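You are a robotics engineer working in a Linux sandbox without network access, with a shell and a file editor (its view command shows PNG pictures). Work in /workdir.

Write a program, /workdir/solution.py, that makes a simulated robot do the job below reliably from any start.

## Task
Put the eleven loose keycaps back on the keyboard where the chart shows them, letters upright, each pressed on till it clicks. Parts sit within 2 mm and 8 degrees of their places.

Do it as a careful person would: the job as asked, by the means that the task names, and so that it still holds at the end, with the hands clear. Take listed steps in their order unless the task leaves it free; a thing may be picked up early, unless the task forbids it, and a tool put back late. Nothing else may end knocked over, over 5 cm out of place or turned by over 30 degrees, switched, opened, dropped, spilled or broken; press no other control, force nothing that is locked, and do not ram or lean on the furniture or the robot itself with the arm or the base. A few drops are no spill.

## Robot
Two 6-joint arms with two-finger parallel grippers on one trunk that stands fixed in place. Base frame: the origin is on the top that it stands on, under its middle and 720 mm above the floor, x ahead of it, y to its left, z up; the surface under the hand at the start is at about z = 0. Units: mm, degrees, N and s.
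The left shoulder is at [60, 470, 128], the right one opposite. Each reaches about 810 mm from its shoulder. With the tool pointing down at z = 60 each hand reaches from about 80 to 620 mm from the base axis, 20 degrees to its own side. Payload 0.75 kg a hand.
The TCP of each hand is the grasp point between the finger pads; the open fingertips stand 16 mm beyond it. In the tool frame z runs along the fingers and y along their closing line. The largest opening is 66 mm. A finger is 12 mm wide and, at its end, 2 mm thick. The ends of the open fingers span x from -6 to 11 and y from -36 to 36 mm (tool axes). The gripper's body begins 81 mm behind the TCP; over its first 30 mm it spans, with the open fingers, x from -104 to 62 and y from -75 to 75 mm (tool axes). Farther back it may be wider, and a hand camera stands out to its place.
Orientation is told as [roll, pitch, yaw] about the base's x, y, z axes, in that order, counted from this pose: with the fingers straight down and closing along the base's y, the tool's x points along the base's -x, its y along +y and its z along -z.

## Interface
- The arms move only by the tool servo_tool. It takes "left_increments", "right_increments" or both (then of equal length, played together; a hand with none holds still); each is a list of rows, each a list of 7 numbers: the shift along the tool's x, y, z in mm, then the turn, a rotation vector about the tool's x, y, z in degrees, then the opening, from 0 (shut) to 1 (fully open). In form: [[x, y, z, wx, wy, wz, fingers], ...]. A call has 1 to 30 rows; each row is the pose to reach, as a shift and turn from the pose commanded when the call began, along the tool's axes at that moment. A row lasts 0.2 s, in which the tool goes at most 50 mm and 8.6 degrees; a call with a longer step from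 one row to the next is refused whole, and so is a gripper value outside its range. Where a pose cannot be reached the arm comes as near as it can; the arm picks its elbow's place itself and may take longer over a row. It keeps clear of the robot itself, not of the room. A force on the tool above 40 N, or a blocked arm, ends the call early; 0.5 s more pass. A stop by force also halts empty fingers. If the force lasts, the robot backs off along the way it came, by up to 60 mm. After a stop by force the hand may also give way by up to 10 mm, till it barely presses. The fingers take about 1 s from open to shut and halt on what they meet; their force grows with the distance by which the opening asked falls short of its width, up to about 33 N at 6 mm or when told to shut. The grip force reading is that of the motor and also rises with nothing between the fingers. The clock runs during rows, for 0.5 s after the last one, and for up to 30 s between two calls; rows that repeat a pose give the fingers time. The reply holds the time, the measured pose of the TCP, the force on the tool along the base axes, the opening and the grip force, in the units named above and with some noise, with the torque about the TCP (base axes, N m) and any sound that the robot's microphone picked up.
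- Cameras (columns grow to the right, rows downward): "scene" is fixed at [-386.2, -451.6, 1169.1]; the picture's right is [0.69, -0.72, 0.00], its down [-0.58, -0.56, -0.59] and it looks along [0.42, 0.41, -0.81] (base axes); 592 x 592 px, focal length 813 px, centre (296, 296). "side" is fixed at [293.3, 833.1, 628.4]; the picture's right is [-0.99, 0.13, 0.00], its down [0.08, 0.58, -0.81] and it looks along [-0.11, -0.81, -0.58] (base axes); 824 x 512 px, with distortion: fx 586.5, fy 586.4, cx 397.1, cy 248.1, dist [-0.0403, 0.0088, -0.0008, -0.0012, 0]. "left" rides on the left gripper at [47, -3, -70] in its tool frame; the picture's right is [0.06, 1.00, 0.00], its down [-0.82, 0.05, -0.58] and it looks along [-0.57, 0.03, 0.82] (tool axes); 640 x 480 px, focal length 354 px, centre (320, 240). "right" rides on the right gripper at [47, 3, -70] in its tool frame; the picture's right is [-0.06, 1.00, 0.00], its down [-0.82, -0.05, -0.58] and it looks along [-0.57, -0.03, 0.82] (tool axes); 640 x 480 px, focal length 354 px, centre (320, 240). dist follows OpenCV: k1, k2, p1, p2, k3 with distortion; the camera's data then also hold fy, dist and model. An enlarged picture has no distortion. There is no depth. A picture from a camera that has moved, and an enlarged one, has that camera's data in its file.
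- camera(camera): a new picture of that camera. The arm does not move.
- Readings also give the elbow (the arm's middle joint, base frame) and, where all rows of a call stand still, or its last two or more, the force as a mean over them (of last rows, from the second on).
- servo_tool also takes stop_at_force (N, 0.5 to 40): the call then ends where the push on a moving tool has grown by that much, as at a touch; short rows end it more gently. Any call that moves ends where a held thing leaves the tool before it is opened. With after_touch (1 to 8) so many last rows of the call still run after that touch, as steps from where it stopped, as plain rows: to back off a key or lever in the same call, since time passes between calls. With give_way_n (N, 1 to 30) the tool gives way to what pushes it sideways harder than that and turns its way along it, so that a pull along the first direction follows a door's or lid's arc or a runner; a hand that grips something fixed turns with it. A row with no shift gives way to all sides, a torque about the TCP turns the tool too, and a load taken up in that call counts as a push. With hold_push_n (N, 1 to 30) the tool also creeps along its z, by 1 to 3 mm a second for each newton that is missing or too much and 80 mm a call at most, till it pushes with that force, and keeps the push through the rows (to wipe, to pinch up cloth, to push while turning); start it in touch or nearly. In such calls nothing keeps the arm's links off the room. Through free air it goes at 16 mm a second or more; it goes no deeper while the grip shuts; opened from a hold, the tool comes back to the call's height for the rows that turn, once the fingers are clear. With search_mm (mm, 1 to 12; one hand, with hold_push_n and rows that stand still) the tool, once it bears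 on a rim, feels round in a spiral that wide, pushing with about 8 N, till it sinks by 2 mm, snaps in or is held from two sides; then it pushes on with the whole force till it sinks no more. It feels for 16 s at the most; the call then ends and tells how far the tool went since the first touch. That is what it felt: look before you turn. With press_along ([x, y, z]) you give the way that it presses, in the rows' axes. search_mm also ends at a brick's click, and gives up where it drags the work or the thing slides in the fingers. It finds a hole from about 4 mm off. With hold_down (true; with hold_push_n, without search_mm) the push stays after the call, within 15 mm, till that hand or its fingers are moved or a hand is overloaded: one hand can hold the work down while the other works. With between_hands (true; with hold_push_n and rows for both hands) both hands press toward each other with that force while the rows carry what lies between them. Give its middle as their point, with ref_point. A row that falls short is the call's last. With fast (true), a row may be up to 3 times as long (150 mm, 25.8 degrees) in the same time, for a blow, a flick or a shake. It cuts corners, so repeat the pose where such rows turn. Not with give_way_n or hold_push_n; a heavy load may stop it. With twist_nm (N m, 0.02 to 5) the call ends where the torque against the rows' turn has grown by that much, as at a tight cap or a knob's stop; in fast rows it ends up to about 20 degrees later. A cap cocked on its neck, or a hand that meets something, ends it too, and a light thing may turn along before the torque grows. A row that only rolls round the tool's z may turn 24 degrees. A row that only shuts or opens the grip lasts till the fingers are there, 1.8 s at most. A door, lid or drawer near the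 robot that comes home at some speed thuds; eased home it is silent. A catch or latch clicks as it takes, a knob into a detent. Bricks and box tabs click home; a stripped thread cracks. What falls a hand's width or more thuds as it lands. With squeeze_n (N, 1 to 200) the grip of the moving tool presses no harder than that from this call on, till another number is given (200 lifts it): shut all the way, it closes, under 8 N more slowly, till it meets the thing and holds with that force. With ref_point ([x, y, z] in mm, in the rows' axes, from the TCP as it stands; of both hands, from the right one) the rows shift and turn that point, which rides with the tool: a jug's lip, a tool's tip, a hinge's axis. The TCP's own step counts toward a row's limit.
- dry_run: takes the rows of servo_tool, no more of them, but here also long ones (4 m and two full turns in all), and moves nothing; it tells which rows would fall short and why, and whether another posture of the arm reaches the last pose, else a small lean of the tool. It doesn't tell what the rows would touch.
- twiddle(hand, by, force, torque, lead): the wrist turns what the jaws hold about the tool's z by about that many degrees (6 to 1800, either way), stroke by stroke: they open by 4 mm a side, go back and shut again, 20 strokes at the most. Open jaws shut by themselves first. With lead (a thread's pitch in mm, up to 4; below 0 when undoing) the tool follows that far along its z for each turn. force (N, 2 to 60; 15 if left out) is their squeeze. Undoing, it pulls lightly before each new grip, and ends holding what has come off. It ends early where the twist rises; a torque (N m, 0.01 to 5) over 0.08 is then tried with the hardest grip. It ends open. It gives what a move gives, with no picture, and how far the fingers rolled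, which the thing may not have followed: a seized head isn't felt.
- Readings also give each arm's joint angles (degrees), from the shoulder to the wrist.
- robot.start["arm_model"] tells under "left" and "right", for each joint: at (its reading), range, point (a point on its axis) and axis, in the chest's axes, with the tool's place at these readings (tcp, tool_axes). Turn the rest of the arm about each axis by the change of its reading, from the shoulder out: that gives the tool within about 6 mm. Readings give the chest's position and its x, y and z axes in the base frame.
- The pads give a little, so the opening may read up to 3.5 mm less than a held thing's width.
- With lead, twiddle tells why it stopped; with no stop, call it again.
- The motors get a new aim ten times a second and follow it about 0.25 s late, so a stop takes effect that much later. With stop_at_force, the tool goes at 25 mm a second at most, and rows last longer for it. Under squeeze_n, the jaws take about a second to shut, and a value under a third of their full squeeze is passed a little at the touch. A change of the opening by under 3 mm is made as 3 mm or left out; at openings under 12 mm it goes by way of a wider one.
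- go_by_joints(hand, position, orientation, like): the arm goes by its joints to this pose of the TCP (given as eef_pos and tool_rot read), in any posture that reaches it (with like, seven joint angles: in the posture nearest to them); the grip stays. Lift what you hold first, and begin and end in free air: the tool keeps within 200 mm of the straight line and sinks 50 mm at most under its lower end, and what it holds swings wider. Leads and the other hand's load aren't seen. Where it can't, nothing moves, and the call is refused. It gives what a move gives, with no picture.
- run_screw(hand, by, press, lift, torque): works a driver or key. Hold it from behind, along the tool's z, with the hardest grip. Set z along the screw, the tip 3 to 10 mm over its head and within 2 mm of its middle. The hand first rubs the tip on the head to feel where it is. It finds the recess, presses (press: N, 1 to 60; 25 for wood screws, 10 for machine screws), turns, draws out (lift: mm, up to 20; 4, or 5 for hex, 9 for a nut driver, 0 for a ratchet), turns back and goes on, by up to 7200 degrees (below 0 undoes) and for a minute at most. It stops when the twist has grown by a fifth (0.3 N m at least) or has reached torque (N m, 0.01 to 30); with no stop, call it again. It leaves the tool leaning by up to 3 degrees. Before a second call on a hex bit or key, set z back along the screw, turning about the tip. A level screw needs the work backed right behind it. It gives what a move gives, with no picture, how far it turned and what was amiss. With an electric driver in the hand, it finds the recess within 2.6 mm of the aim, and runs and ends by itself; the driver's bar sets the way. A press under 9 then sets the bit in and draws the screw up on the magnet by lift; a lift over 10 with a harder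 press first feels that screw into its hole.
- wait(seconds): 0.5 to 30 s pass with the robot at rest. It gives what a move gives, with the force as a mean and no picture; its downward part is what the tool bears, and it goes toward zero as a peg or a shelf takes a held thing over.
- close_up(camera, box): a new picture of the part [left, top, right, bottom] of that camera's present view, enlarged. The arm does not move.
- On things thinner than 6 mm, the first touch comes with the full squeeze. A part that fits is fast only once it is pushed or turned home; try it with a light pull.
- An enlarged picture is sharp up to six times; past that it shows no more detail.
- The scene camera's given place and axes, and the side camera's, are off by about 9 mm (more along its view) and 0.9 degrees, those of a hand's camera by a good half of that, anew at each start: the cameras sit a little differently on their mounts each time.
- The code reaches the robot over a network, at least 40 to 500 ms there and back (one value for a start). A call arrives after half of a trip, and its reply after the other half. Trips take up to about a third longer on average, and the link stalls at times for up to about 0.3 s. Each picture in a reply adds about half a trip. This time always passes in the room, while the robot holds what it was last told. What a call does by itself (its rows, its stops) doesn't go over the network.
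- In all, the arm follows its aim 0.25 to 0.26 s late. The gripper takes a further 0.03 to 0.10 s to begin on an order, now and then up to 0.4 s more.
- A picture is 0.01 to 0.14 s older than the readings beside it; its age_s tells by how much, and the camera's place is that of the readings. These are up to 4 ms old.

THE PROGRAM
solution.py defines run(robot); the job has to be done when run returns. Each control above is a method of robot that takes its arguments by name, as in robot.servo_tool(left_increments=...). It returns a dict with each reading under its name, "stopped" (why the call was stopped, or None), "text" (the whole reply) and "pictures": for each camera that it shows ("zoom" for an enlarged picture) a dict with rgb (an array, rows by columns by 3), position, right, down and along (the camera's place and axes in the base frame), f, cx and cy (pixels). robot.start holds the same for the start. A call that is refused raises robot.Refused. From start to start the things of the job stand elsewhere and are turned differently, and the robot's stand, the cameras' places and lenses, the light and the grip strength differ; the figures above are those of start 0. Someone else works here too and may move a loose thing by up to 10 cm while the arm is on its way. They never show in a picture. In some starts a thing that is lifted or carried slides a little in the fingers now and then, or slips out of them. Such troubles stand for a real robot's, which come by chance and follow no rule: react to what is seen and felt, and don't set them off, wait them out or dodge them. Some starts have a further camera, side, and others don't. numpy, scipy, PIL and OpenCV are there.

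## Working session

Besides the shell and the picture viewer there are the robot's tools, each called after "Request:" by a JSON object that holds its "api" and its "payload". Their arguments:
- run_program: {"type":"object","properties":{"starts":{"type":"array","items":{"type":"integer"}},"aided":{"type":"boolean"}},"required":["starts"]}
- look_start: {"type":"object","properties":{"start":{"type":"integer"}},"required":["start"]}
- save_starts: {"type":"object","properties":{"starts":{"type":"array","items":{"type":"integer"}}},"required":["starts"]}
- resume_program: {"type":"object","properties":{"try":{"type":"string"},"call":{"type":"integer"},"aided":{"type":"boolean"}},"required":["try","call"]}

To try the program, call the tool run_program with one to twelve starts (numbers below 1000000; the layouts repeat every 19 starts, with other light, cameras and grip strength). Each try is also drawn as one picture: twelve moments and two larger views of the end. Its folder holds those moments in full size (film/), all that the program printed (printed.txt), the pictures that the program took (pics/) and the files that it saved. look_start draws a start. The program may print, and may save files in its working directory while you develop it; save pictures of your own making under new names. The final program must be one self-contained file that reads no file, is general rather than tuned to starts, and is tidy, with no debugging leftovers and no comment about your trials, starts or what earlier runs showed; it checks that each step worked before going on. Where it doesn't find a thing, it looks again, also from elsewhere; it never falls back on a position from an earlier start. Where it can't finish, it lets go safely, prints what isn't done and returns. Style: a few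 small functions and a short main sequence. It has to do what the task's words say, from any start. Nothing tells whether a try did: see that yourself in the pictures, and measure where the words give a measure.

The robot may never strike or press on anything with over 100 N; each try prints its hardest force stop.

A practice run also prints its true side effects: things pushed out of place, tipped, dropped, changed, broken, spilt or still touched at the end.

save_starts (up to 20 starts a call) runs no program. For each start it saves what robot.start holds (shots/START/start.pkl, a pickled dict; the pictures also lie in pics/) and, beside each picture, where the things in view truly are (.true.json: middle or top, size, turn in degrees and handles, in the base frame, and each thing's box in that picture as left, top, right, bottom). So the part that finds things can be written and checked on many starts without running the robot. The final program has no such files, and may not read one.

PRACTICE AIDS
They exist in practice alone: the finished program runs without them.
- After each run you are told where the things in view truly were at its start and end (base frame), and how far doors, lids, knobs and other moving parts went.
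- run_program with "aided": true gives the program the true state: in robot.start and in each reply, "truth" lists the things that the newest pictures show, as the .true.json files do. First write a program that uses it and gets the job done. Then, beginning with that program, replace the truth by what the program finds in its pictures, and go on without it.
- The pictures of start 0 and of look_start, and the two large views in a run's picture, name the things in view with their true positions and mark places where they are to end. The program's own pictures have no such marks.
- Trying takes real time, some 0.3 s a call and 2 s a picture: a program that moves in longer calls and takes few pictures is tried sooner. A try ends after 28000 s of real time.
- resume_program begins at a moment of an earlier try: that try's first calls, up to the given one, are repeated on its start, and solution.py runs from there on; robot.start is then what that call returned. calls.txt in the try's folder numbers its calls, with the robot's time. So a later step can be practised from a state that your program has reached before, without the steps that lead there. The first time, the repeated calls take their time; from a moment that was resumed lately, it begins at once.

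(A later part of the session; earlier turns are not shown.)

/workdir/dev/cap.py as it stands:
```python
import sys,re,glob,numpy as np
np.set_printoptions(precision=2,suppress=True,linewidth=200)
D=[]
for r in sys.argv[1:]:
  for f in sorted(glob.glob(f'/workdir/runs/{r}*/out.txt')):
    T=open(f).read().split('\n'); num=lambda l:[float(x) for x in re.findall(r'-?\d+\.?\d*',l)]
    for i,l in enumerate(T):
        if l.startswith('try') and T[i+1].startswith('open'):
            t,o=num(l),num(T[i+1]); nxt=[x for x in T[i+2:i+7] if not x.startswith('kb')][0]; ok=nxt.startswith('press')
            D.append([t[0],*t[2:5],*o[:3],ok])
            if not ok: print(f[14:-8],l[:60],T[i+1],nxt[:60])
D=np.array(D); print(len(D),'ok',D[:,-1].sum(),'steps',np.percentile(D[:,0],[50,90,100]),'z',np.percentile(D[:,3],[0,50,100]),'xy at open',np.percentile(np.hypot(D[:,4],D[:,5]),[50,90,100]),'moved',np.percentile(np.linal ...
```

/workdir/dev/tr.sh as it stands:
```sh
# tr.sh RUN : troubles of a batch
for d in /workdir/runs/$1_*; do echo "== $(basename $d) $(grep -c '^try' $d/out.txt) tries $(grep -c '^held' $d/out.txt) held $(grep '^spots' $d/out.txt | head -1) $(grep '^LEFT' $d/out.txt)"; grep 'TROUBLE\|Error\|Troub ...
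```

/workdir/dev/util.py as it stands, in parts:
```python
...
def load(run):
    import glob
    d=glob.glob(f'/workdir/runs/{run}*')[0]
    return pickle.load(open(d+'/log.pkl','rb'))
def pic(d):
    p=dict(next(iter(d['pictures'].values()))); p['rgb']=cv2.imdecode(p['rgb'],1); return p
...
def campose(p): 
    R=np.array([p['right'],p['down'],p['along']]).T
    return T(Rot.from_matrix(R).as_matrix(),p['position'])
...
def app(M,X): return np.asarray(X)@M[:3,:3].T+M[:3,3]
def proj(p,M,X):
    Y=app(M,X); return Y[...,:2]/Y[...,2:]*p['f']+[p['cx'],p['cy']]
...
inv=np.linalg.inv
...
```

Request:
{"api": "run_program", "payload": {"starts": [100,101,102,103,104,105,106,107,108,109,110,111]}}

```text
start 100: the program ran to its end; ended at 697 s after 507 calls; force stops 0; side effects: none; picture: runs/021_start100/film.png
truly, at the start (base frame, mm): keycap middle [183.0, -100.0, 5.0], turned 46.0 degrees; keycap middle [412.0, 275.0, 5.0], turned -23.0 degrees; keycap middle [386.0, 345.0, 5.0], turned 74.0 degrees; keycap middle [456.0, -119.0, 5.0], turned -48.0 degrees; keycap middle [326.0, -231.0, 5.0], turned -145.0 degrees; keycap middle [441.0, 341.0, 5.0], turned -67.0 degrees; keycap middle [240.0, -172.0, 5.0], turned -81.0 degrees; keycap middle [264.0, 297.0, 5.0], turned -96.0 degrees; keycap middle [113.0, 235.0, 5.0], turned 135.0 degrees; keycap middle [411.0, -200.0, 5.0], turned 148.0 degrees; keycap middle [203.0, -61.0, 5.0], turned -171.0 degrees; keyboard middle [342.0, 40.0, 16.0], turned -90.0 degrees; layout chart middle [592.0, 15.0, 89.0], turned -81.0 degrees
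truly, at the end (base frame, mm): keycap middle [361.0, 145.0, 27.0], turned -90.0 degrees; keycap middle [361.0, 107.0, 27.0], turned -90.0 degrees; keycap middle [361.0, 88.0, 27.0], turned -90.0 degrees; keycap middle [361.0, 50.0, 27.0], turned -90.0 degrees; keycap middle [361.0, -27.0, 27.0], turned -90.0 degrees; keycap middle [342.0, 140.0, 27.0], turned -90.0 degrees; keycap middle [342.0, 83.0, 27.0], turned -90.0 degrees; keycap middle [342.0, 64.0, 27.0], turned -88.0 degrees; keycap middle [342.0, 7.0, 27.0], turned -90.0 degrees; keycap middle [323.0, 92.0, 27.0], turned -90.0 degrees; keycap middle [323.0, 54.0, 27.0], turned -92.0 degrees; keyboard middle [342.0, 40.0, 16.0], turned -90.0 degrees

start 101: the program ran to its end; ended at 668 s after 544 calls; force stops 0; side effects: none; picture: runs/021_start101/film.png
truly, at the start (base frame, mm): keycap middle [133.0, -225.0, 5.0], turned 2.0 degrees; keycap middle [346.0, 278.0, 5.0], turned 166.0 degrees; keycap middle [267.0, 294.0, 5.0], turned 27.0 degrees; keycap middle [242.0, -233.0, 5.0], turned -113.0 degrees; keycap middle [340.0, -320.0, 5.0], turned -103.0 degrees; keycap middle [393.0, 317.0, 5.0], turned 168.0 degrees; keycap middle [297.0, -384.0, 5.0], turned -126.0 degrees; keycap middle [430.0, 230.0, 5.0], turned 151.0 degrees; keycap middle [276.0, 253.0, 5.0], turned 12.0 degrees; keycap middle [317.0, -267.0, 5.0], turned -179.0 degrees; keycap middle [238.0, -193.0, 5.0], turned -92.0 degrees; keyboard middle [292.0, -10.0, 16.0], turned -90.0 degrees; layout chart middle [513.0, -51.0, 89.0], turned -78.0 degrees
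truly, at the end (base frame, mm): keycap middle [311.0, 95.0, 27.0], turned -88.0 degrees; keycap middle [311.0, 57.0, 27.0], turned -88.0 degrees; keycap middle [311.0, 38.0, 27.0], turned -86.0 degrees; keycap middle [311.0, 0.0, 27.0], turned -90.0 degrees; keycap middle [311.0, -77.0, 27.0], turned -90.0 degrees; keycap middle [292.0, 90.0, 27.0], turned -90.0 degrees; keycap middle [292.0, 33.0, 27.0], turned -90.0 degrees; keycap middle [292.0, 14.0, 27.0], turned -89.0 degrees; keycap middle [292.0, -43.0, 27.0], turned -94.0 degrees; keycap middle [273.0, 42.0, 27.0], turned -90.0 degrees; keycap middle [273.0, 4.0, 27.0], turned -90.0 degrees; layout chart middle [513.0, -51.0, 89.0], turned -78.0 degrees; keyboard middle [292.0, -10.0, 16.0], turned -90.0 degrees

start 102: the program ran to its end; ended at 922 s after 595 calls; force stops 0; side effects: none; picture: runs/021_start102/film.png
truly, at the start (base frame, mm): keycap middle [215.0, -275.0, 5.0], turned -51.0 degrees; keycap middle [380.0, 329.0, 5.0], turned -86.0 degrees; keycap middle [308.0, 423.0, 5.0], turned 100.0 degrees; keycap middle [265.0, -191.0, 5.0], turned -62.0 degrees; keycap middle [350.0, -310.0, 5.0], turned -9.0 degrees; keycap middle [366.0, 260.0, 5.0], turned -29.0 degrees; keycap middle [273.0, -454.0, 5.0], turned 12.0 degrees; keycap middle [191.0, 81.0, 5.0], turned -15.0 degrees; keycap middle [320.0, 239.0, 5.0], turned -176.0 degrees; keycap middle [390.0, -278.0, 5.0], turned -38.0 degrees; keycap middle [165.0, -115.0, 5.0], turned 39.0 degrees; layout chart middle [453.0, -19.0, 89.0], turned -90.0 degrees; keyboard middle [292.0, -10.0, 16.0], turned -90.0 degrees
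truly, at the end (base frame, mm): keycap middle [311.0, 95.0, 27.0], turned -90.0 degrees; keycap middle [311.0, 57.0, 27.0], turned -91.0 degrees; keycap middle [311.0, 38.0, 27.0], turned -89.0 degrees; keycap middle [311.0, 0.0, 27.0], turned -91.0 degrees; keycap middle [311.0, -77.0, 27.0], turned -90.0 degrees; keycap middle [292.0, 90.0, 27.0], turned -90.0 degrees; keycap middle [292.0, 33.0, 27.0], turned -90.0 degrees; keycap middle [292.0, 14.0, 27.0], turned -90.0 degrees; keycap middle [292.0, -43.0, 27.0], turned -90.0 degrees; keycap middle [273.0, 42.0, 27.0], turned -93.0 degrees; keycap middle [273.0, 4.0, 27.0], turned -90.0 degrees; layout chart middle [453.0, -19.0, 89.0], turned -90.0 degrees; keyboard middle [292.0, -10.0, 16.0], turned -90.0 degrees

start 103: the program ran to its end; ended at 1313 s after 799 calls; force stops 0; side effects: none; picture: runs/021_start103/film.png
truly, at the start (base frame, mm): keycap middle [203.0, -239.0, 5.0], turned -40.0 degrees; keycap middle [420.0, 359.0, 5.0], turned -40.0 degrees; keycap middle [110.0, 344.0, 5.0], turned 72.0 degrees; keycap middle [252.0, -157.0, 5.0], turned -116.0 degrees; keycap middle [333.0, -158.0, 5.0], turned -38.0 degrees; keycap middle [333.0, 263.0, 5.0], turned -134.0 degrees; keycap middle [146.0, -327.0, 5.0], turned -103.0 degrees; keycap middle [200.0, 300.0, 5.0], turned -64.0 degrees; keycap middle [63.0, 129.0, 5.0], turned 144.0 degrees; keycap middle [307.0, -203.0, 5.0], turned 90.0 degrees; keycap middle [78.0, -35.0, 5.0], turned -130.0 degrees; layout chart middle [484.0, 52.0, 89.0], turned -81.0 degrees; keyboard middle [242.0, 40.0, 16.0], turned -90.0 degrees
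truly, at the end (base frame, mm): keycap middle [261.0, 145.0, 27.0], turned -90.0 degrees; keycap middle [261.0, 107.0, 27.0], turned -88.0 degrees; keycap middle [261.0, 88.0, 27.0], turned -90.0 degrees; keycap middle [261.0, 50.0, 27.0], turned -90.0 degrees; keycap middle [261.0, -27.0, 27.0], turned -91.0 degrees; keycap middle [242.0, 140.0, 27.0], turned -87.0 degrees; keycap middle [242.0, 83.0, 27.0], turned -90.0 degrees; keycap middle [242.0, 64.0, 27.0], turned -90.0 degrees; keycap middle [242.0, 7.0, 27.0], turned -92.0 degrees; keycap middle [223.0, 92.0, 27.0], turned -90.0 degrees; keycap middle [78.0, -35.0, 5.0], turned -130.0 degrees; layout chart middle [484.0, 52.0, 89.0], turned -81.0 degrees; keyboard middle [242.0, 40.0, 16.0], turned -90.0 degrees
Not done: key 5 of row 4 has no cap.

start 104: the program ran to its end; ended at 644 s after 514 calls; force stops 0; side effects: none; picture: runs/021_start104/film.png
truly, at the start (base frame, mm): keycap middle [216.0, -86.0, 5.0], turned -51.0 degrees; keycap middle [499.0, 347.0, 5.0], turned 127.0 degrees; keycap middle [371.0, 358.0, 5.0], turned 141.0 degrees; keycap middle [411.0, -160.0, 5.0], turned -61.0 degrees; keycap middle [492.0, -352.0, 5.0], turned -97.0 degrees; keycap middle [405.0, 298.0, 5.0], turned -89.0 degrees; keycap middle [245.0, -252.0, 5.0], turned -82.0 degrees; keycap middle [287.0, 318.0, 5.0], turned -125.0 degrees; keycap middle [242.0, 169.0, 5.0], turned 116.0 degrees; keycap middle [424.0, -259.0, 5.0], turned 23.0 degrees; keycap middle [301.0, -148.0, 5.0], turned 107.0 degrees; keyboard middle [342.0, 40.0, 16.0], turned -90.0 degrees; layout chart middle [577.0, 61.0, 89.0], turned -81.0 degrees
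truly, at the end (base frame, mm): keycap middle [361.0, 145.0, 27.0], turned -90.0 degrees; keycap middle [361.0, 107.0, 27.0], turned -90.0 degrees; keycap middle [361.0, 88.0, 27.0], turned -90.0 degrees; keycap middle [361.0, 50.0, 27.0], turned -88.0 degrees; keycap middle [361.0, -27.0, 27.0], turned -91.0 degrees; keycap middle [342.0, 140.0, 27.0], turned -90.0 degrees; keycap middle [342.0, 83.0, 27.0], turned -90.0 degrees; keycap middle [342.0, 64.0, 27.0], turned -90.0 degrees; keycap middle [342.0, 7.0, 27.0], turned -86.0 degrees; keycap middle [323.0, 93.0, 27.0], turned -90.0 degrees; keycap middle [323.0, 54.0, 27.0], turned -90.0 degrees; keyboard middle [342.0, 40.0, 16.0], turned -90.0 degrees

start 105: the program ran to its end; ended at 616 s after 467 calls; force stops 0; side effects: none; picture: runs/021_start105/film.png
truly, at the start (base frame, mm): keycap middle [221.0, -166.0, 5.0], turned 69.0 degrees; keycap middle [511.0, 301.0, 5.0], turned -153.0 degrees; keycap middle [294.0, 420.0, 5.0], turned -98.0 degrees; keycap middle [338.0, -31.0, 5.0], turned -147.0 degrees; keycap middle [320.0, -199.0, 5.0], turned -1.0 degrees; keycap middle [330.0, 190.0, 5.0], turned -80.0 degrees; keycap middle [254.0, -332.0, 5.0], turned -48.0 degrees; keycap middle [14.0, 259.0, 5.0], turned -84.0 degrees; keycap middle [143.0, 129.0, 5.0], turned 175.0 degrees; keycap middle [175.0, -181.0, 5.0], turned 140.0 degrees; keycap middle [248.0, -211.0, 5.0], turned -96.0 degrees; layout chart middle [472.0, 23.0, 89.0], turned -84.0 degrees; keyboard middle [242.0, 40.0, 16.0], turned -90.0 degrees
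truly, at the end (base frame, mm): keycap middle [261.0, 145.0, 27.0], turned -91.0 degrees; keycap middle [261.0, 107.0, 27.0], turned -90.0 degrees; keycap middle [261.0, 88.0, 27.0], turned -92.0 degrees; keycap middle [261.0, 50.0, 27.0], turned -90.0 degrees; keycap middle [261.0, -27.0, 27.0], turned -88.0 degrees; keycap middle [242.0, 140.0, 27.0], turned -89.0 degrees; keycap middle [242.0, 83.0, 27.0], turned -92.0 degrees; keycap middle [242.0, 64.0, 27.0], turned -90.0 degrees; keycap middle [242.0, 7.0, 27.0], turned -90.0 degrees; keycap middle [223.0, 92.0, 27.0], turned -88.0 degrees; keycap middle [223.0, 54.0, 27.0], turned -90.0 degrees; keyboard middle [242.0, 40.0, 16.0], turned -90.0 degrees; layout chart middle [472.0, 23.0, 89.0], turned -84.0 degrees

start 106: the program ran to its end; ended at 730 s after 517 calls; force stops 0; side effects: none; picture: runs/021_start106/film.png
truly, at the start (base frame, mm): keycap middle [318.0, -196.0, 5.0], turned 2.0 degrees; keycap middle [473.0, 261.0, 5.0], turned -111.0 degrees; keycap middle [229.0, 281.0, 5.0], turned 134.0 degrees; keycap middle [234.0, -146.0, 5.0], turned 171.0 degrees; keycap middle [217.0, -392.0, 5.0], turned 49.0 degrees; keycap middle [356.0, 168.0, 5.0], turned -136.0 degrees; keycap middle [343.0, -140.0, 5.0], turned 6.0 degrees; keycap middle [40.0, 214.0, 5.0], turned 111.0 degrees; keycap middle [160.0, 156.0, 5.0], turned 111.0 degrees; keycap middle [289.0, -160.0, 5.0], turned 18.0 degrees; keycap middle [113.0, -230.0, 5.0], turned 34.0 degrees; keyboard middle [242.0, 40.0, 16.0], turned -90.0 degrees; layout chart middle [495.0, -6.0, 89.0], turned -82.0 degrees
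truly, at the end (base frame, mm): keycap middle [261.0, 145.0, 27.0], turned -90.0 degrees; keycap middle [261.0, 107.0, 27.0], turned -90.0 degrees; keycap middle [261.0, 88.0, 27.0], turned -92.0 degrees; keycap middle [261.0, 50.0, 27.0], turned -91.0 degrees; keycap middle [261.0, -27.0, 27.0], turned -88.0 degrees; keycap middle [242.0, 140.0, 27.0], turned -91.0 degrees; keycap middle [242.0, 83.0, 27.0], turned -90.0 degrees; keycap middle [242.0, 64.0, 27.0], turned -91.0 degrees; keycap middle [242.0, 7.0, 27.0], turned -90.0 degrees; keycap middle [223.0, 92.0, 27.0], turned -89.0 degrees; keycap middle [223.0, 54.0, 27.0], turned -90.0 degrees; keyboard middle [242.0, 40.0, 16.0], turned -90.0 degrees

start 107: the program ran to its end; ended at 966 s after 629 calls; force stops 0; side effects: none; picture: runs/021_start107/film.png
truly, at the start (base frame, mm): keycap middle [82.0, -273.0, 5.0], turned 82.0 degrees; keycap middle [520.0, 186.0, 5.0], turned -173.0 degrees; keycap middle [317.0, 326.0, 5.0], turned -131.0 degrees; keycap middle [384.0, -264.0, 5.0], turned -98.0 degrees; keycap middle [424.0, -394.0, 5.0], turned -76.0 degrees; keycap middle [404.0, 211.0, 5.0], turned 154.0 degrees; keycap middle [299.0, -391.0, 5.0], turned 27.0 degrees; keycap middle [166.0, 154.0, 5.0], turned 132.0 degrees; keycap middle [125.0, 0.0, 5.0], turned 43.0 degrees; keycap middle [356.0, -417.0, 5.0], turned 83.0 degrees; keycap middle [247.0, -135.0, 5.0], turned -78.0 degrees; keyboard middle [342.0, -60.0, 16.0], turned -90.0 degrees; layout chart middle [486.0, -63.0, 89.0], turned -89.0 degrees
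truly, at the end (base frame, mm): keycap middle [361.0, 45.0, 27.0], turned -91.0 degrees; keycap middle [361.0, 7.0, 27.0], turned -91.0 degrees; keycap middle [361.0, -12.0, 27.0], turned -87.0 degrees; keycap middle [361.0, -50.0, 27.0], turned -90.0 degrees; keycap middle [361.0, -127.0, 27.0], turned -89.0 degrees; keycap middle [342.0, 40.0, 27.0], turned -90.0 degrees; keycap middle [342.0, -17.0, 27.0], turned -90.0 degrees; keycap middle [342.0, -36.0, 27.0], turned -89.0 degrees; keycap middle [342.0, -93.0, 27.0], turned -94.0 degrees; keycap middle [323.0, -7.0, 27.0], turned -90.0 degrees; keycap middle [323.0, -46.0, 27.0], turned -96.0 degrees; keyboard middle [342.0, -60.0, 16.0], turned -90.0 degrees; layout chart middle [486.0, -63.0, 89.0], turned -89.0 degrees

start 108: the program ran to its end; ended at 819 s after 658 calls; force stops 0; side effects: none; picture: runs/021_start108/film.png
truly, at the start (base frame, mm): keycap middle [237.0, -296.0, 5.0], turned -154.0 degrees; keycap middle [264.0, 340.0, 5.0], turned 156.0 degrees; keycap middle [130.0, 341.0, 5.0], turned -34.0 degrees; keycap middle [374.0, -202.0, 5.0], turned 29.0 degrees; keycap middle [244.0, -453.0, 5.0], turned -84.0 degrees; keycap middle [158.0, 169.0, 5.0], turned 82.0 degrees; keycap middle [162.0, -288.0, 5.0], turned 0.0 degrees; keycap middle [207.0, 349.0, 5.0], turned -177.0 degrees; keycap middle [90.0, 189.0, 5.0], turned 143.0 degrees; keycap middle [359.0, -271.0, 5.0], turned -32.0 degrees; keycap middle [116.0, -270.0, 5.0], turned 94.0 degrees; layout chart middle [450.0, 83.0, 89.0], turned -89.0 degrees
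truly, at the end (base frame, mm): keycap middle [277.0, 95.0, 27.0], turned -93.0 degrees; keycap middle [275.0, 57.0, 27.0], turned -92.0 degrees; keycap middle [274.0, 38.0, 27.0], turned -93.0 degrees; keycap middle [272.0, 0.0, 27.0], turned -92.0 degrees; keycap middle [267.0, -76.0, 27.0], turned -93.0 degrees; keycap middle [258.0, 92.0, 27.0], turned -94.0 degrees; keycap middle [254.0, 34.0, 27.0], turned -95.0 degrees; keycap middle [253.0, 15.0, 27.0], turned -94.0 degrees; keycap middle [250.0, -42.0, 27.0], turned -93.0 degrees; keycap middle [236.0, 45.0, 27.0], turned -95.0 degrees; keycap middle [234.0, 7.0, 27.0], turned -92.0 degrees; layout chart middle [450.0, 83.0, 89.0], turned -89.0 degrees; keyboard middle [252.0, -8.0, 16.0], turned -93.0 degrees

start 109: the program ran to its end; ended at 783 s after 585 calls; force stops 0; side effects: none; picture: runs/021_start109/film.png
truly, at the start (base frame, mm): keycap middle [175.0, -98.0, 5.0], turned 160.0 degrees; keycap middle [397.0, 314.0, 5.0], turned -14.0 degrees; keycap middle [247.0, 256.0, 5.0], turned -45.0 degrees; keycap middle [363.0, -181.0, 5.0], turned 121.0 degrees; keycap middle [313.0, -318.0, 5.0], turned -105.0 degrees; keycap middle [470.0, 333.0, 5.0], turned -129.0 degrees; keycap middle [271.0, -233.0, 5.0], turned -65.0 degrees; keycap middle [307.0, 364.0, 5.0], turned 165.0 degrees; keycap middle [204.0, 137.0, 5.0], turned -178.0 degrees; keycap middle [408.0, -244.0, 5.0], turned -100.0 degrees; keycap middle [245.0, -15.0, 5.0], turned -60.0 degrees; keyboard middle [342.0, 40.0, 16.0], turned -90.0 degrees; layout chart middle [545.0, -21.0, 89.0], turned -91.0 degrees
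truly, at the end (base frame, mm): keycap middle [361.0, 145.0, 27.0], turned -92.0 degrees; keycap middle [361.0, 107.0, 27.0], turned -86.0 degrees; keycap middle [361.0, 88.0, 27.0], turned -89.0 degrees; keycap middle [361.0, 50.0, 27.0], turned -90.0 degrees; keycap middle [361.0, -27.0, 27.0], turned -90.0 degrees; keycap middle [342.0, 140.0, 27.0], turned -91.0 degrees; keycap middle [342.0, 83.0, 27.0], turned -90.0 degrees; keycap middle [342.0, 64.0, 27.0], turned -89.0 degrees; keycap middle [342.0, 7.0, 27.0], turned -89.0 degrees; keycap middle [323.0, 92.0, 27.0], turned -93.0 degrees; keycap middle [323.0, 54.0, 27.0], turned -92.0 degrees; keyboard middle [342.0, 40.0, 16.0], turned -90.0 degrees

start 110: the program ran to its end; ended at 822 s after 590 calls; force stops 0; side effects: none; picture: runs/021_start110/film.png
truly, at the start (base frame, mm): keycap middle [61.0, -132.0, 5.0], turned -142.0 degrees; keycap middle [267.0, 375.0, 5.0], turned 134.0 degrees; keycap middle [227.0, 283.0, 5.0], turned -146.0 degrees; keycap middle [261.0, -169.0, 5.0], turned 116.0 degrees; keycap middle [218.0, -380.0, 5.0], turned -149.0 degrees; keycap middle [345.0, 311.0, 5.0], turned 168.0 degrees; keycap middle [87.0, -201.0, 5.0], turned 168.0 degrees; keycap middle [37.0, 209.0, 5.0], turned -120.0 degrees; keycap middle [134.0, 230.0, 5.0], turned -39.0 degrees; keycap middle [193.0, -242.0, 5.0], turned -121.0 degrees; keycap middle [151.0, -89.0, 5.0], turned 122.0 degrees; layout chart middle [429.0, 46.0, 89.0], turned -93.0 degrees; keyboard middle [242.0, 40.0, 16.0], turned -90.0 degrees
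truly, at the end (base frame, mm): keycap middle [261.0, 145.0, 27.0], turned -90.0 degrees; keycap middle [261.0, 107.0, 27.0], turned -90.0 degrees; keycap middle [261.0, 88.0, 27.0], turned -89.0 degrees; keycap middle [261.0, 50.0, 27.0], turned -90.0 degrees; keycap middle [261.0, -27.0, 27.0], turned -90.0 degrees; keycap middle [242.0, 140.0, 27.0], turned -90.0 degrees; keycap middle [242.0, 83.0, 27.0], turned -90.0 degrees; keycap middle [242.0, 64.0, 27.0], turned -90.0 degrees; keycap middle [242.0, 7.0, 27.0], turned -90.0 degrees; keycap middle [223.0, 92.0, 27.0], turned -90.0 degrees; keycap middle [223.0, 54.0, 27.0], turned -90.0 degrees; layout chart middle [429.0, 46.0, 89.0], turned -93.0 degrees; keyboard middle [242.0, 40.0, 16.0], turned -90.0 degrees

start 111: the program ran to its end; ended at 722 s after 538 calls; force stops 0; side effects: none; picture: runs/021_start111/film.png
truly, at the start (base frame, mm): keycap middle [119.0, -81.0, 5.0], turned -68.0 degrees; keycap middle [337.0, 478.0, 5.0], turned 70.0 degrees; keycap middle [212.0, 260.0, 5.0], turned 31.0 degrees; keycap middle [293.0, -177.0, 5.0], turned -67.0 degrees; keycap middle [627.0, -278.0, 5.0], turned -37.0 degrees; keycap middle [429.0, 364.0, 5.0], turned -106.0 degrees; keycap middle [386.0, -257.0, 5.0], turned -73.0 degrees; keycap middle [368.0, 252.0, 5.0], turned -154.0 degrees; keycap middle [196.0, 207.0, 5.0], turned -165.0 degrees; keycap middle [414.0, -160.0, 5.0], turned -89.0 degrees; keycap middle [119.0, -36.0, 5.0], turned -117.0 degrees; keyboard middle [342.0, 40.0, 16.0], turned -90.0 degrees; layout chart middle [575.0, 5.0, 89.0], turned -95.0 degrees
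truly, at the end (base frame, mm): keycap middle [361.0, 145.0, 27.0], turned -90.0 degrees; keycap middle [361.0, 107.0, 27.0], turned -90.0 degrees; keycap middle [361.0, 88.0, 27.0], turned -89.0 degrees; keycap middle [361.0, 50.0, 27.0], turned -90.0 degrees; keycap middle [361.0, -27.0, 27.0], turned -90.0 degrees; keycap middle [342.0, 140.0, 27.0], turned -90.0 degrees; keycap middle [342.0, 83.0, 27.0], turned -91.0 degrees; keycap middle [342.0, 64.0, 27.0], turned -90.0 degrees; keycap middle [342.0, 7.0, 27.0], turned -90.0 degrees; keycap middle [323.0, 92.0, 27.0], turned -90.0 degrees; keycap middle [323.0, 54.0, 27.0], turned -90.0 degrees; keyboard middle [342.0, 40.0, 16.0], turned -90.0 degrees
```

```bash
cd /workdir/dev; sh tr.sh 021 100 8; python3 cap.py 021; grep -v '^kb\|^down\|^hold\|^held\|^take\|^try\|^press\|^open\|^pinch' ../runs/021_start103/out.txt | cut -c1-100 | tail -22
```

```text
== 021_start100 11 tries 11 held spots 11 11 716 63 LEFT []
== 021_start101 11 tries 12 held spots 11 11 680 59 LEFT []
a cap does not sit well in the fingers 250 [299. -384. 32.] 14.9
 19 (left hand): the held thing left the tool 474 [313. 71. 78.] 0.0
== 021_start102 11 tries 12 held spots 11 11 675 67 LEFT []
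 3 (right hand): the held thing left the tool 163 [273. -452. 32.] 0.0
 15 (left hand): the held thing left the tool 238 [268. 45. 59.] 0.0
a cap does not sit on its stem 480 [293. 34. 73.] 20.0
 2 (right hand): the held thing left the tool 509 [291. 32. 52.] 0.0
== 021_start103 10 tries 10 held spots 11 11 619 59 LEFT ['B']
 12 (left hand): the held thing left the tool 341 [105. 142. 51.] 0.0
a cap is not where it was 391 [412. 358. 49.] 27.0
== 021_start104 11 tries 11 held spots 11 11 718 64 LEFT []
a cap is not where it was 310 [487. -355. 49.] 36.0
== 021_start105 11 tries 11 held spots 11 11 626 67 LEFT []
== 021_start106 11 tries 12 held spots 11 11 622 59 LEFT []
the keyboard is not where it was 198 [265. -30. 127.] 17.1
a cap is not where it was 450 [478. 272. 49.] 26.9
== 021_start107 10 tries 12 held spots 11 11 724 64 LEFT []
 1 (right hand): the held thing left the tool 303 [343. -18. 52.] 0.0
 20 (left hand): the held thing left the tool 338 [344. -37. 72.] 0.0
 13 (left hand): the held thing left the tool 527 [296. 222. 66.] 0.0
== 021_start108 11 tries 12 held spots 11 11 632 57 LEFT []
 6 (left hand): the held thing left the tool 137 [250. 39. 54.] 0.0
the fingers missed a cap 439 [139. 339. 29.] 0.0
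a cap does not sit well in the fingers 537 [174. 1. 32.] 14.4
== 021_start109 11 tries 11 held spots 11 11 716 63 LEFT []
a cap does not sit well in the fingers 256 [219. 50. 30.] 14.5
== 021_start110 11 tries 13 held spots 11 11 629 62 LEFT []
a cap has turned in the fingers 189 [262. 50. 55.] 16.2
 10 (left hand): the held thing left the tool 339 [244. 68. 71.] 0.0
a cap does not sit well in the fingers 386 [143. 74. 29.] 14.6
== 021_start111 11 tries 11 held spots 11 11 724 87 LEFT []
021_start102 try 6 0 [-0.52 0.6 12.13 0.06 0.23 -0.17] [1.7 5.8 -1.2] open [0.38 0.49 12.72] 20.0 TROUBLE a cap does not sit on its stem 480 [293. 34. 73.] 20
130 ok 129.0 steps [ 5. 10. 17.] z [ 7.43 10.73 13.89] xy at open [0.73 1.36 2.95] moved [0.88 2.15 4.12]
relay left [0. 0. 90.] [145. 50. -90.]  
tipped [145. 50.] (array([146.76, 47.96, 2.03, -89.9 ]), 'wall') 424
relay left [0. 32. 0.] [70. 100. 180.] ROLL 
cap R [71.5 99.01 1.2 -90.37] [1. 0.8] 442
relay left [-8. 8. 90.] [120. 50. -90.]  
cap R [119.35 49.79 0.81 -90.36] [0.99 0.8 ] 461
cap E [400.91 428.83 0.8 -41.7 ] [0.99 0.78] 494
check QERYPAFGKC ?  None 0.16 2 526
spots 1 1 619 566
nothing [124. 74.] None 571
check QERYPAFGKC ?  None 0.17 3 578
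spots 0 1 619 627
check QERYPAFGKC ?  None 0.16 4 634
spots 0 1 620 677
check QERYPAFGKC ?  None 0.16 5 685
spots 1 1 620 687
nothing [71. -31.] None 687
check QERYPAFGKC ?  None 0.16 6 693
spots 0 1 620 742
check QERYPAFGKC ?  None 0.17 7 749
spots 0 1 620 798
LEFT ['B']
```

```bash
cd /workdir/dev; cat > where.py <<'E'
import util,numpy as np,cv2,sys
L=util.load(sys.argv[1]); X=np.array([float(sys.argv[2]),float(sys.argv[3]),5]); a,b=map(int,sys.argv[4].split('-')); ims=[]
for i,(n,kw,d) in enumerate(L):
    if n=='camera' and a<=i<=b:
        p=util.pic(d); M=np.linalg.inv(util.campose(p))
        uv=util.proj(p,M,X)
        if 0<uv[0]<640 and 0<uv[1]<480 and util.app(M,X)[2]>0:
            im=np.pad(p['rgb'][...,::-1],((70,70),(70,70),(0,0)))[int(uv[1]):int(uv[1])+140,int(uv[0]):int(uv[0])+140].copy(); cv2.putText(im,f'{i} {np.linalg.norm(X-p["position"])/p["position"][2]:.1f}',(2,12),0,.45,(0,255,0)); ims.append(im)
print(len(ims)); ims=ims[:44]
while len(ims)%11: ims.append(ims[0]*0)
cv2.imwrite('/tmp/a.png',np.vstack([np.hstack(ims[i:i+11]) for i in range(0,len(ims),11)]))
E
python3 where.py 021_start103 78 -35 0-800; grep 'nothing\|^spots\|TROUBLE' ../runs/021_start103/out.txt | cut -c1-80 | head -9; grep -c nothing ../runs/021*/out.txt | tr '\n' ' ' | sed 's/..\/runs\/021_start//g; s/\/out.txt//g'
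```

```text
34
spots 11 11 619 59
nothing [72. -32.] None 230
TROUBLE stopped in row 12 (left hand): the held thing left the tool; the command
spots 4 4 619 354
TROUBLE a cap is not where it was 391 [412. 358. 49.] 27.0
spots 3 3 619 402
nothing [70. -33.] None 402
spots 1 1 619 566
nothing [124. 74.] None 571
100:0 101:0 102:0 103:4 104:0 105:0 106:0 107:0 108:0 109:0 110:0 111:0 
```

View /tmp/a.png

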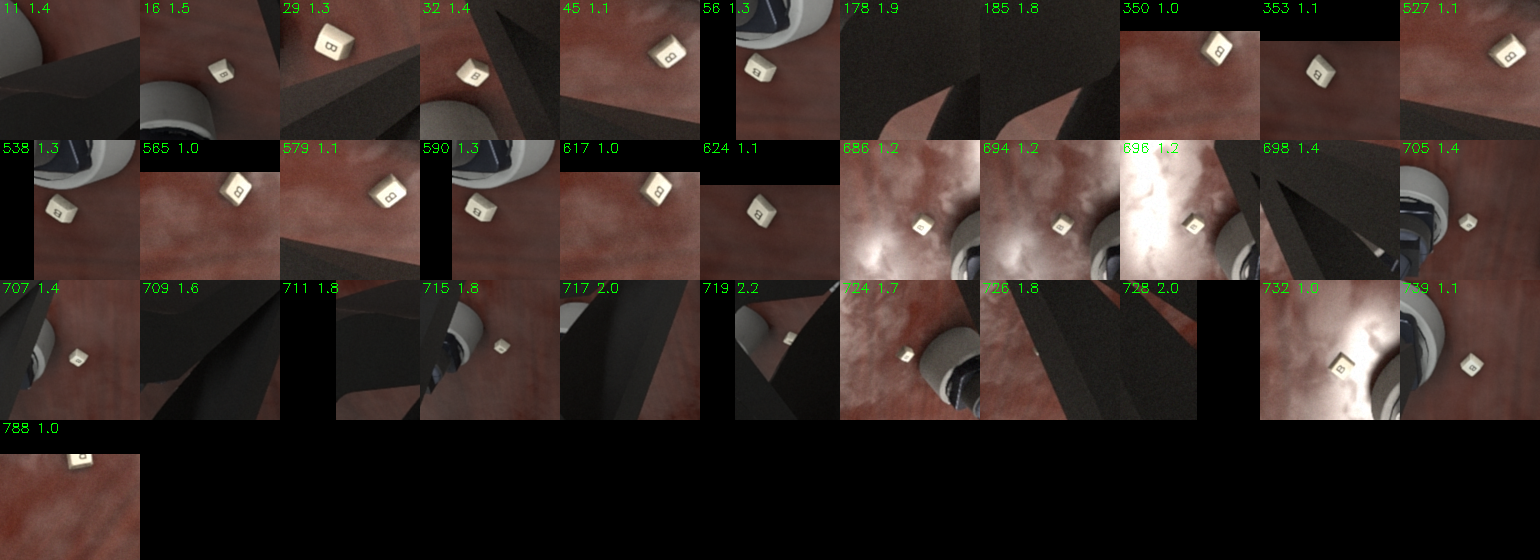

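```bash
cd /workdir/dev; ls; wc -l *.py; cat mk.sh; cat a_geom.py b_view.py
```

```text
a_geom.py
aims.py
aims2.py
aims3.py
b_view.py
base.py
c1.py
c2.py
c_find.py
cap.py
chaos.py
core0.py
creep.py
d_arm.py
dbg.py
e1.py
e_room.py
f1.py
f2.py
f_look.py
g_job.py
gr.py
gr2.py
h1.py
h2.py
hist.py
j1.py
j2.py
j3.py
j4.py
j5.py
k1.py
kb1.py
kb2.py
kb3.py
lay.py
leg.py
lg.py
m1.py
mk.sh
mkc.sh
mont.py
old
p1.py
p2.py
p3.py
p4.py
p5.py
plot.py
probe.py
rec.py
replay.py
show.py
st.py
t1.py
t10.py
t11.py
t2.py
t20.py
t21.py
t22.py
t23.py
t24.py
t3.py
t4.py
t5.py
t6.py
t7.py
t8.py
t9.py
tipped.pkl
tr.sh
util.py
v011
v012
v017
v020
v1.py
vis0.py
vis1.py
w1.py
w2.py
w3.py
w4.py
where.py
x1.py
x2.py
x3.py
x4.py
x5.py
x5a.py
x5b.py
   120 a_geom.py
    22 aims.py
    16 aims2.py
     6 aims3.py
   153 b_view.py
    34 base.py
    43 c1.py
    18 c2.py
   251 c_find.py
    12 cap.py
    21 chaos.py
    96 core0.py
    12 creep.py
   183 d_arm.py
     5 dbg.py
    23 e1.py
   129 e_room.py
     9 f1.py
    50 f2.py
   143 f_look.py
   320 g_job.py
    17 gr.py
    17 gr2.py
    20 h1.py
    12 h2.py
    10 hist.py
    10 j1.py
     9 j2.py
     9 j3.py
    16 j4.py
    27 j5.py
    23 k1.py
    54 kb1.py
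    33 kb2.py
    43 kb3.py
    10 lay.py
    19 leg.py
    12 lg.py
    15 m1.py
    15 mont.py
    60 p1.py
    15 p2.py
    17 p3.py
    48 p4.py
    15 p5.py
    15 plot.py
    72 probe.py
    24 rec.py
    29 replay.py
     9 show.py
     9 st.py
    13 t1.py
    10 t10.py
    21 t11.py
    11 t2.py
    13 t20.py
     6 t21.py
    10 t22.py
    14 t23.py
    13 t24.py
    10 t3.py
    16 t4.py
    11 t5.py
     8 t6.py
    10 t7.py
    17 t8.py
    15 t9.py
    49 util.py
    11 v1.py
    46 vis0.py
    78 vis1.py
    11 w1.py
    22 w2.py
    22 w3.py
    16 w4.py
    11 where.py
    24 x1.py
    16 x2.py
    49 x3.py
    41 x4.py
    23 x5.py
    12 x5a.py
    12 x5b.py
  2991 total
# mk.sh : the plain program; mk.sh p : with the probe that logs (practice only)
cd /workdir/dev; cat a_geom.py b_view.py c_find.py d_arm.py e_room.py f_look.py g_job.py > ../solution.py
[ -n "$1" ] && cat dbg.py probe.py >> ../solution.py
python3 -c "import ast;ast.parse(open('../solution.py').read())"
"""Puts loose keycaps back on a keyboard, where the chart behind it shows their letters.

The hands' cameras find the keyboard, which also serves to calibrate the arms, then the chart and the caps.
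Each cap is read, taken by its walls, let down on its stem and pressed till it clicks. A cap that no hand can take
straight to its key is first laid down elsewhere, and one that has tipped is rolled upright.
Units are mm, degrees and N; a pose is a 4 x 4 matrix.
"""
from collections import namedtuple
from contextlib import suppress
from itertools import cycle, islice, product
from random import sample

import cv2
import numpy as np
from numpy.linalg import inv, norm
from scipy.ndimage import map_coordinates
from scipy.optimize import least_squares
from scipy.spatial.transform import Rotation


class Trouble(Exception):
    """A step did not work."""


# ---------------------------------------------------------------- poses

def pose(shift=(0, 0, 0), turn=(0, 0, 0)):
    """A pose from a shift and a rotation vector."""
    m = np.eye(4)
    m[:3, :3] = cv2.Rodrigues(np.radians(np.array(turn, float)))[0]
    m[:3, 3] = shift
    return m


def parts(m):
    """The shift and the rotation vector of a pose, as six numbers."""
    return np.r_[m[:3, 3], Rotation.from_matrix(m[:3, :3]).as_rotvec(degrees=True)]


def frame(axes, origin):
    """A pose from its three axes and its origin."""
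    return pose(origin, Rotation.from_matrix(np.transpose(axes)).as_rotvec(degrees=True))


def carry(m, points):
    """Points of a pose's own frame, in the frame that it is given in."""
    return np.asarray(points, float) @ m[:3, :3].T + m[:3, 3]


def nudged(m, change):
    """A pose shifted and turned along its own axes."""
    return m @ pose(change[:3], change[3:6])


def heading(m):
    """How far a pose is turned about the vertical, judged by its y axis."""
    return np.degrees(np.arctan2(-m[0, 1], m[1, 1]))


def flat(place, yaw=0.0):
    """The pose of a thing that lies on the table."""
    return pose([place[0], place[1], 0], (0, 0, yaw))


DOWN = pose(turn=(0, 180, 0))
WORLD = np.eye(4)


def hand_at(place, yaw=0.0, lean=0.0, back=0.0):
    """A tool pose that points at a place from some way back, down or leaning about the closing line."""
    return backed(pose(place, (0, 0, yaw)) @ pose(turn=(0, -lean, 0)) @ DOWN, back)


def lifted(m, height):
    """A pose moved straight up."""
    return pose([0, 0, height]) @ m


def backed(tool, length):
    """A tool pose drawn back along its fingers."""
    return tool @ pose([0, 0, -length])


# ---------------------------------------------------------------- shapes

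def ring(half, radius, z):
    """The outline of a square with round corners."""
    angle = np.radians(np.add.outer([0, 90, 180, 270], np.linspace(0, 90, 4))).ravel()
    corner = np.repeat([[1, 1], [-1, 1], [-1, -1], [1, -1]], 4, axis=0) * (half - radius)
    return np.c_[corner + radius * np.c_[np.cos(angle), np.sin(angle)], np.full(16, z)]


def rolled(shape, angle):
    """The pose that turns a shape about y and lays it on the origin."""
    points = carry(pose(turn=(0, angle, 0)), shape)
    low, high = points.min(0), points.max(0)
    return pose([-(low[0] + high[0]) / 2, 0, -low[2]], (0, angle, 0))


# A cap's frame is in the middle of its rim, with y toward the top of its letter.
CAP = np.r_[ring(9.1, 1.0, 0), ring(7.3, 1.55, 9.15), ring(6.7, 1.5, 9.55)]
CAP_HEIGHT = 9.5
LEGEND = np.array([-1.34, 1.39, CAP_HEIGHT])
# A cap that has tipped lies on a wall, with its top toward x, or on its top.
ON_WALL, ON_TOP = (carry(rolled(CAP, angle), CAP) for angle in (104.2, 180))

# The places of the digit and letter keys, in key widths from the middle of the keyboard.
GRID = np.array([[first + i - 7.5, 2 - row, 0] for row, (first, count)
                 in enumerate([(1.5, 10), (2, 10), (2.25, 9), (2.75, 7)]) for i in range(count)])
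# The keyboard's frame is level with the rims of its caps; the chart's frame is on its face.
SEATS, SEAT_HEIGHT = 19.05 * GRID, 22.25
SLIDER = np.array([0, 0, -0.25])
PLAN = np.stack(np.broadcast_arrays(np.arange(-138, 138, 0.5), np.arange(-44, 44, 0.5)[:, None], CAP_HEIGHT), -1)
CELLS = GRID * [26.8, 29.1, 0]
CHART_FACE = pose([0, 0, 76.6], (60, 0, 0))

# The outline of a finger as the hand's camera sees it, in the tool frame with the jaws shut.
TIP = 16.0
FINGER = np.array([[14.1, 24.8, -34], [5.03, 1.44, TIP], [5.03, -0.12, TIP],
                   [-5.03, -0.12, TIP], [-22.5, 4.7, -34]])


# ---------------------------------------------------------------- pictures

class View:
    """A picture and the pose of its camera."""

    def __init__(self, picture, camera=None):
        self.rgb = picture["rgb"].astype(np.float32)
        self.grey = self.rgb.mean(2)
        self.size = np.array(self.grey.shape[::-1])
        self.f, self.centre = picture["f"], np.array([picture["cx"], picture["cy"]]) - 0.5
        told = frame([picture[k] for k in ("right", "down", "along")], picture["position"])
        self.camera = told if camera is None else camera
        self.smooth = cv2.GaussianBlur(self.rgb, (0, 0), 0.8)
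        self.slopes = np.gradient(cv2.GaussianBlur(np.log(self.grey + 20), (0, 0), 1.5), axis=(1, 0))

    def project(self, thing, points):
        p = carry(inv(self.camera) @ thing, points)
        return p[..., :2] / np.maximum(p[..., 2:], 1) * self.f + self.centre

    def onto(self, thing, pixels, z):
        """Where pixels lie on the plane at height z of a thing's frame."""
        camera = inv(thing) @ self.camera
        slopes = (np.reshape(pixels, (-1, 2)) - self.centre) / self.f
        rays = np.c_[slopes, np.ones(len(slopes))] @ camera[:3, :3].T
        return camera[:3, 3] + rays * ((z - camera[2, 3]) / np.minimum(rays[:, 2], -1e-3))[:, None]

    def scale(self, thing):
        """Pixels per mm at a thing."""
        return self.f / max((inv(self.camera) @ thing)[2, 3], 30)

    def shows(self, pixels, margin=3):
        return ((pixels >= margin) & (pixels < self.size - 1 - margin)).all(-1)

    def slide(self, thing, point, pixels, nearer=0.0):
        """The thing moved so that its point shows some pixels farther on and lies nearer."""
        p = carry(inv(self.camera) @ thing, point)
        goal = np.r_[p[:2] / p[2] + np.asarray(pixels) / self.f, 1] * (p[2] - nearer)
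        return pose(self.camera[:3, :3] @ (goal - p)) @ thing


def legends(view, stroke, faintest=0.22):
    """The hulls, in pixels, of the dark marks that lie wholly on a light ground."""
    size = int(stroke) | 1
    grey = cv2.GaussianBlur(view.grey, (0, 0), 0.6)
    ground = cv2.morphologyEx(grey, cv2.MORPH_CLOSE, np.ones((size, size)))
    ink = 1 - grey / np.maximum(ground, 1)
    marks = (ink > faintest) & (ground > 0.15 * ground.max())
    count, labels, stats, _ = cv2.connectedComponentsWithStats(np.uint8(marks))
    found = []
    for i in range(1, count):
        x, y, w, h, area = stats[i]
        if area < 8 or max(w, h) > 6 * size or not view.shows(np.array([[x, y], [x + w, y + h]])).all():
            continue
        box = np.s_[y - 3:y + h + 3, x - 3:x + w + 3]
        near = cv2.dilate(np.uint8(labels[box] == i), np.ones((3, 3)))
        rim = grey[box][cv2.dilate(near, np.ones((3, 3))) > near]
        if rim.min() > 0.5 * np.median(rim):
            fine = cv2.resize(ink[box] * near, None, fx=5, fy=5, interpolation=cv2.INTER_CUBIC)
            hull = cv2.convexHull(cv2.findNonZero(np.uint8(fine > 0.45 * fine.max())))[:, 0]
            found.append((hull - 2) / 5 + (x - 3, y - 3))
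    return found


def mark_boxes(view, hulls, thing, z, least, most):
    """The middles and sizes of those marks on a plane of a thing that are of a given size."""
    if not hulls:
        return np.zeros((0, 3)), np.zeros((0, 3))
    points, firsts = view.onto(thing, np.concatenate(hulls), z), np.cumsum([0] + [len(h) for h in hulls[:-1]])
    low, high = np.minimum.reduceat(points, firsts), np.maximum.reduceat(points, firsts)
    fit = ((high - low).max(1) > least) & ((high - low).max(1) < most)
    return (low + high)[fit] / 2, (high - low)[fit]


def glyph(view, thing, middle, size):
    """The ink of a letter, upright and at one size, as a unit vector."""
    steps = np.linspace(-0.7, 0.7, 96) * size.max()
    x, y = view.project(thing, middle + np.stack([*np.meshgrid(steps, -steps), np.zeros((96, 96))], -1)).T
    grey = map_coordinates(view.grey, [y.T, x.T], order=1, mode="nearest")
    ink = 1 - grey / np.maximum(cv2.morphologyEx(grey, cv2.MORPH_CLOSE, np.ones((31, 31))), 1)
    ink = cv2.GaussianBlur(ink, (0, 0), 2.5)[10:88:4, 10:88:4]
    return (ink - ink.mean()).ravel() / (norm(ink - ink.mean()) + 1e-9)


def strew(corners, step):
    """Points along a line of 3-D corners, and the way the line runs at each."""
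    legs = np.diff(corners, axis=0)
    ends = np.r_[0, np.cumsum(norm(legs, axis=1))]
    at = np.arange(step / 2, ends[-1], step)
    leg = np.searchsorted(ends, at) - 1
    ways = legs[leg] / norm(legs[leg], axis=1)[:, None]
    return corners[leg] + ways * (at - ends[leg])[:, None], ways


def normals(view, thing, points, ways):
    """The pixels of an outline, and the way across it at each."""
    pixels = view.project(thing, points)
    along = view.project(thing, points + 0.1 * ways) - pixels
    return pixels, along[:, ::-1] * [1, -1] / (norm(along, axis=1)[:, None] + 1e-9)


def find_edges(view, pixels, across, reach):
    """For each pixel, how far across the sharpest change of colour lies, and how sharp it is."""
    steps = np.arange(-reach - 2, reach + 2.01, 0.5)
    x, y = (pixels[:, None] + steps[:, None] * across[:, None]).transpose(2, 0, 1)
    colours = [map_coordinates(view.smooth[..., c], [y, x], order=1, mode="nearest") for c in range(3)]
    change = 2 * norm(np.diff(colours, axis=2), axis=0)
    middle = steps[1:] - 0.25
    peak = (change * np.exp(-0.5 * (middle / (reach + 1)) ** 2))[:, 4:-4].argmax(1) + 4
    top = change[np.arange(len(peak)), peak]
    weight = np.maximum(change - top[:, None] / 2, 0) * (abs(middle - middle[peak][:, None]) < 3)
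    return weight @ middle / (weight.sum(1) + 1e-9), top


def best_shift(view, thing, outline, reach, sign):
    """The shift in pixels that lays an outline best on the picture's edges, and its score."""
    pixels, across = normals(view, thing, *outline)
    pad = int(reach) + 1
    gx, gy = (np.pad(g, pad) for g in view.slopes)
    strength = np.hypot(gx, gy) + 0.025
    score = np.zeros((2 * pad + 1, 2 * pad + 1), np.float32)
    seen = view.shows(pixels, 0)
    for (x, y), (nx, ny) in zip(np.round(pixels[seen]).astype(int), across[seen] * sign):
        box = np.s_[y:y + 2 * pad + 1, x:x + 2 * pad + 1]
        slope = gx[box] * nx + gy[box] * ny
        score += np.maximum(slope, -0.6 * slope) / strength[box]
    y, x = np.unravel_index(score.argmax(), score.shape)
    return np.array([x, y]) - pad, score.max() / len(pixels)


def fit_outline(view, guess, outline, slack, reaches, hidden=None):
    """Moves a thing till its outline lies on the picture's edges; also tells what share of it does."""
    change, scale = np.zeros(6), view.scale(guess)
    for reach in reaches:
        thing = nudged(guess, change)
        points, ways = outline(thing)
        pixels, across = normals(view, thing, points, ways)
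        seen = view.shows(pixels)
        if hidden is not None:
            seen[seen] = hidden[pixels[seen, 1].astype(int), pixels[seen, 0].astype(int)] == 0
        if seen.sum() < 20:
            return guess, 0.0
        points, pixels, across = points[seen], pixels[seen], across[seen]
        offset, strength = find_edges(view, pixels, across, reach)
        moved = [view.project(nudged(guess, change + d), points) - pixels for d in 0.01 * np.eye(6)]
        slopes, step = (100 * np.array(moved) * across).sum(2).T, np.zeros(6)
        for _ in range(5):
            weight = np.minimum(strength / 12, 1) ** 2 / (1 + ((slopes @ step - offset) / max(0.6, reach / 4)) ** 2)
            weighted, prior = slopes.T * weight * 8 / len(points) / (0.04 * scale) ** 2, np.array(slack) ** -2.0
            step = np.linalg.solve(weighted @ slopes + np.diag(prior), weighted @ offset - prior * change)
        change = change + step
    return nudged(guess, change), np.mean((abs(slopes @ step - offset) < max(1.3, 0.15 * scale)) & (strength > 3))
```

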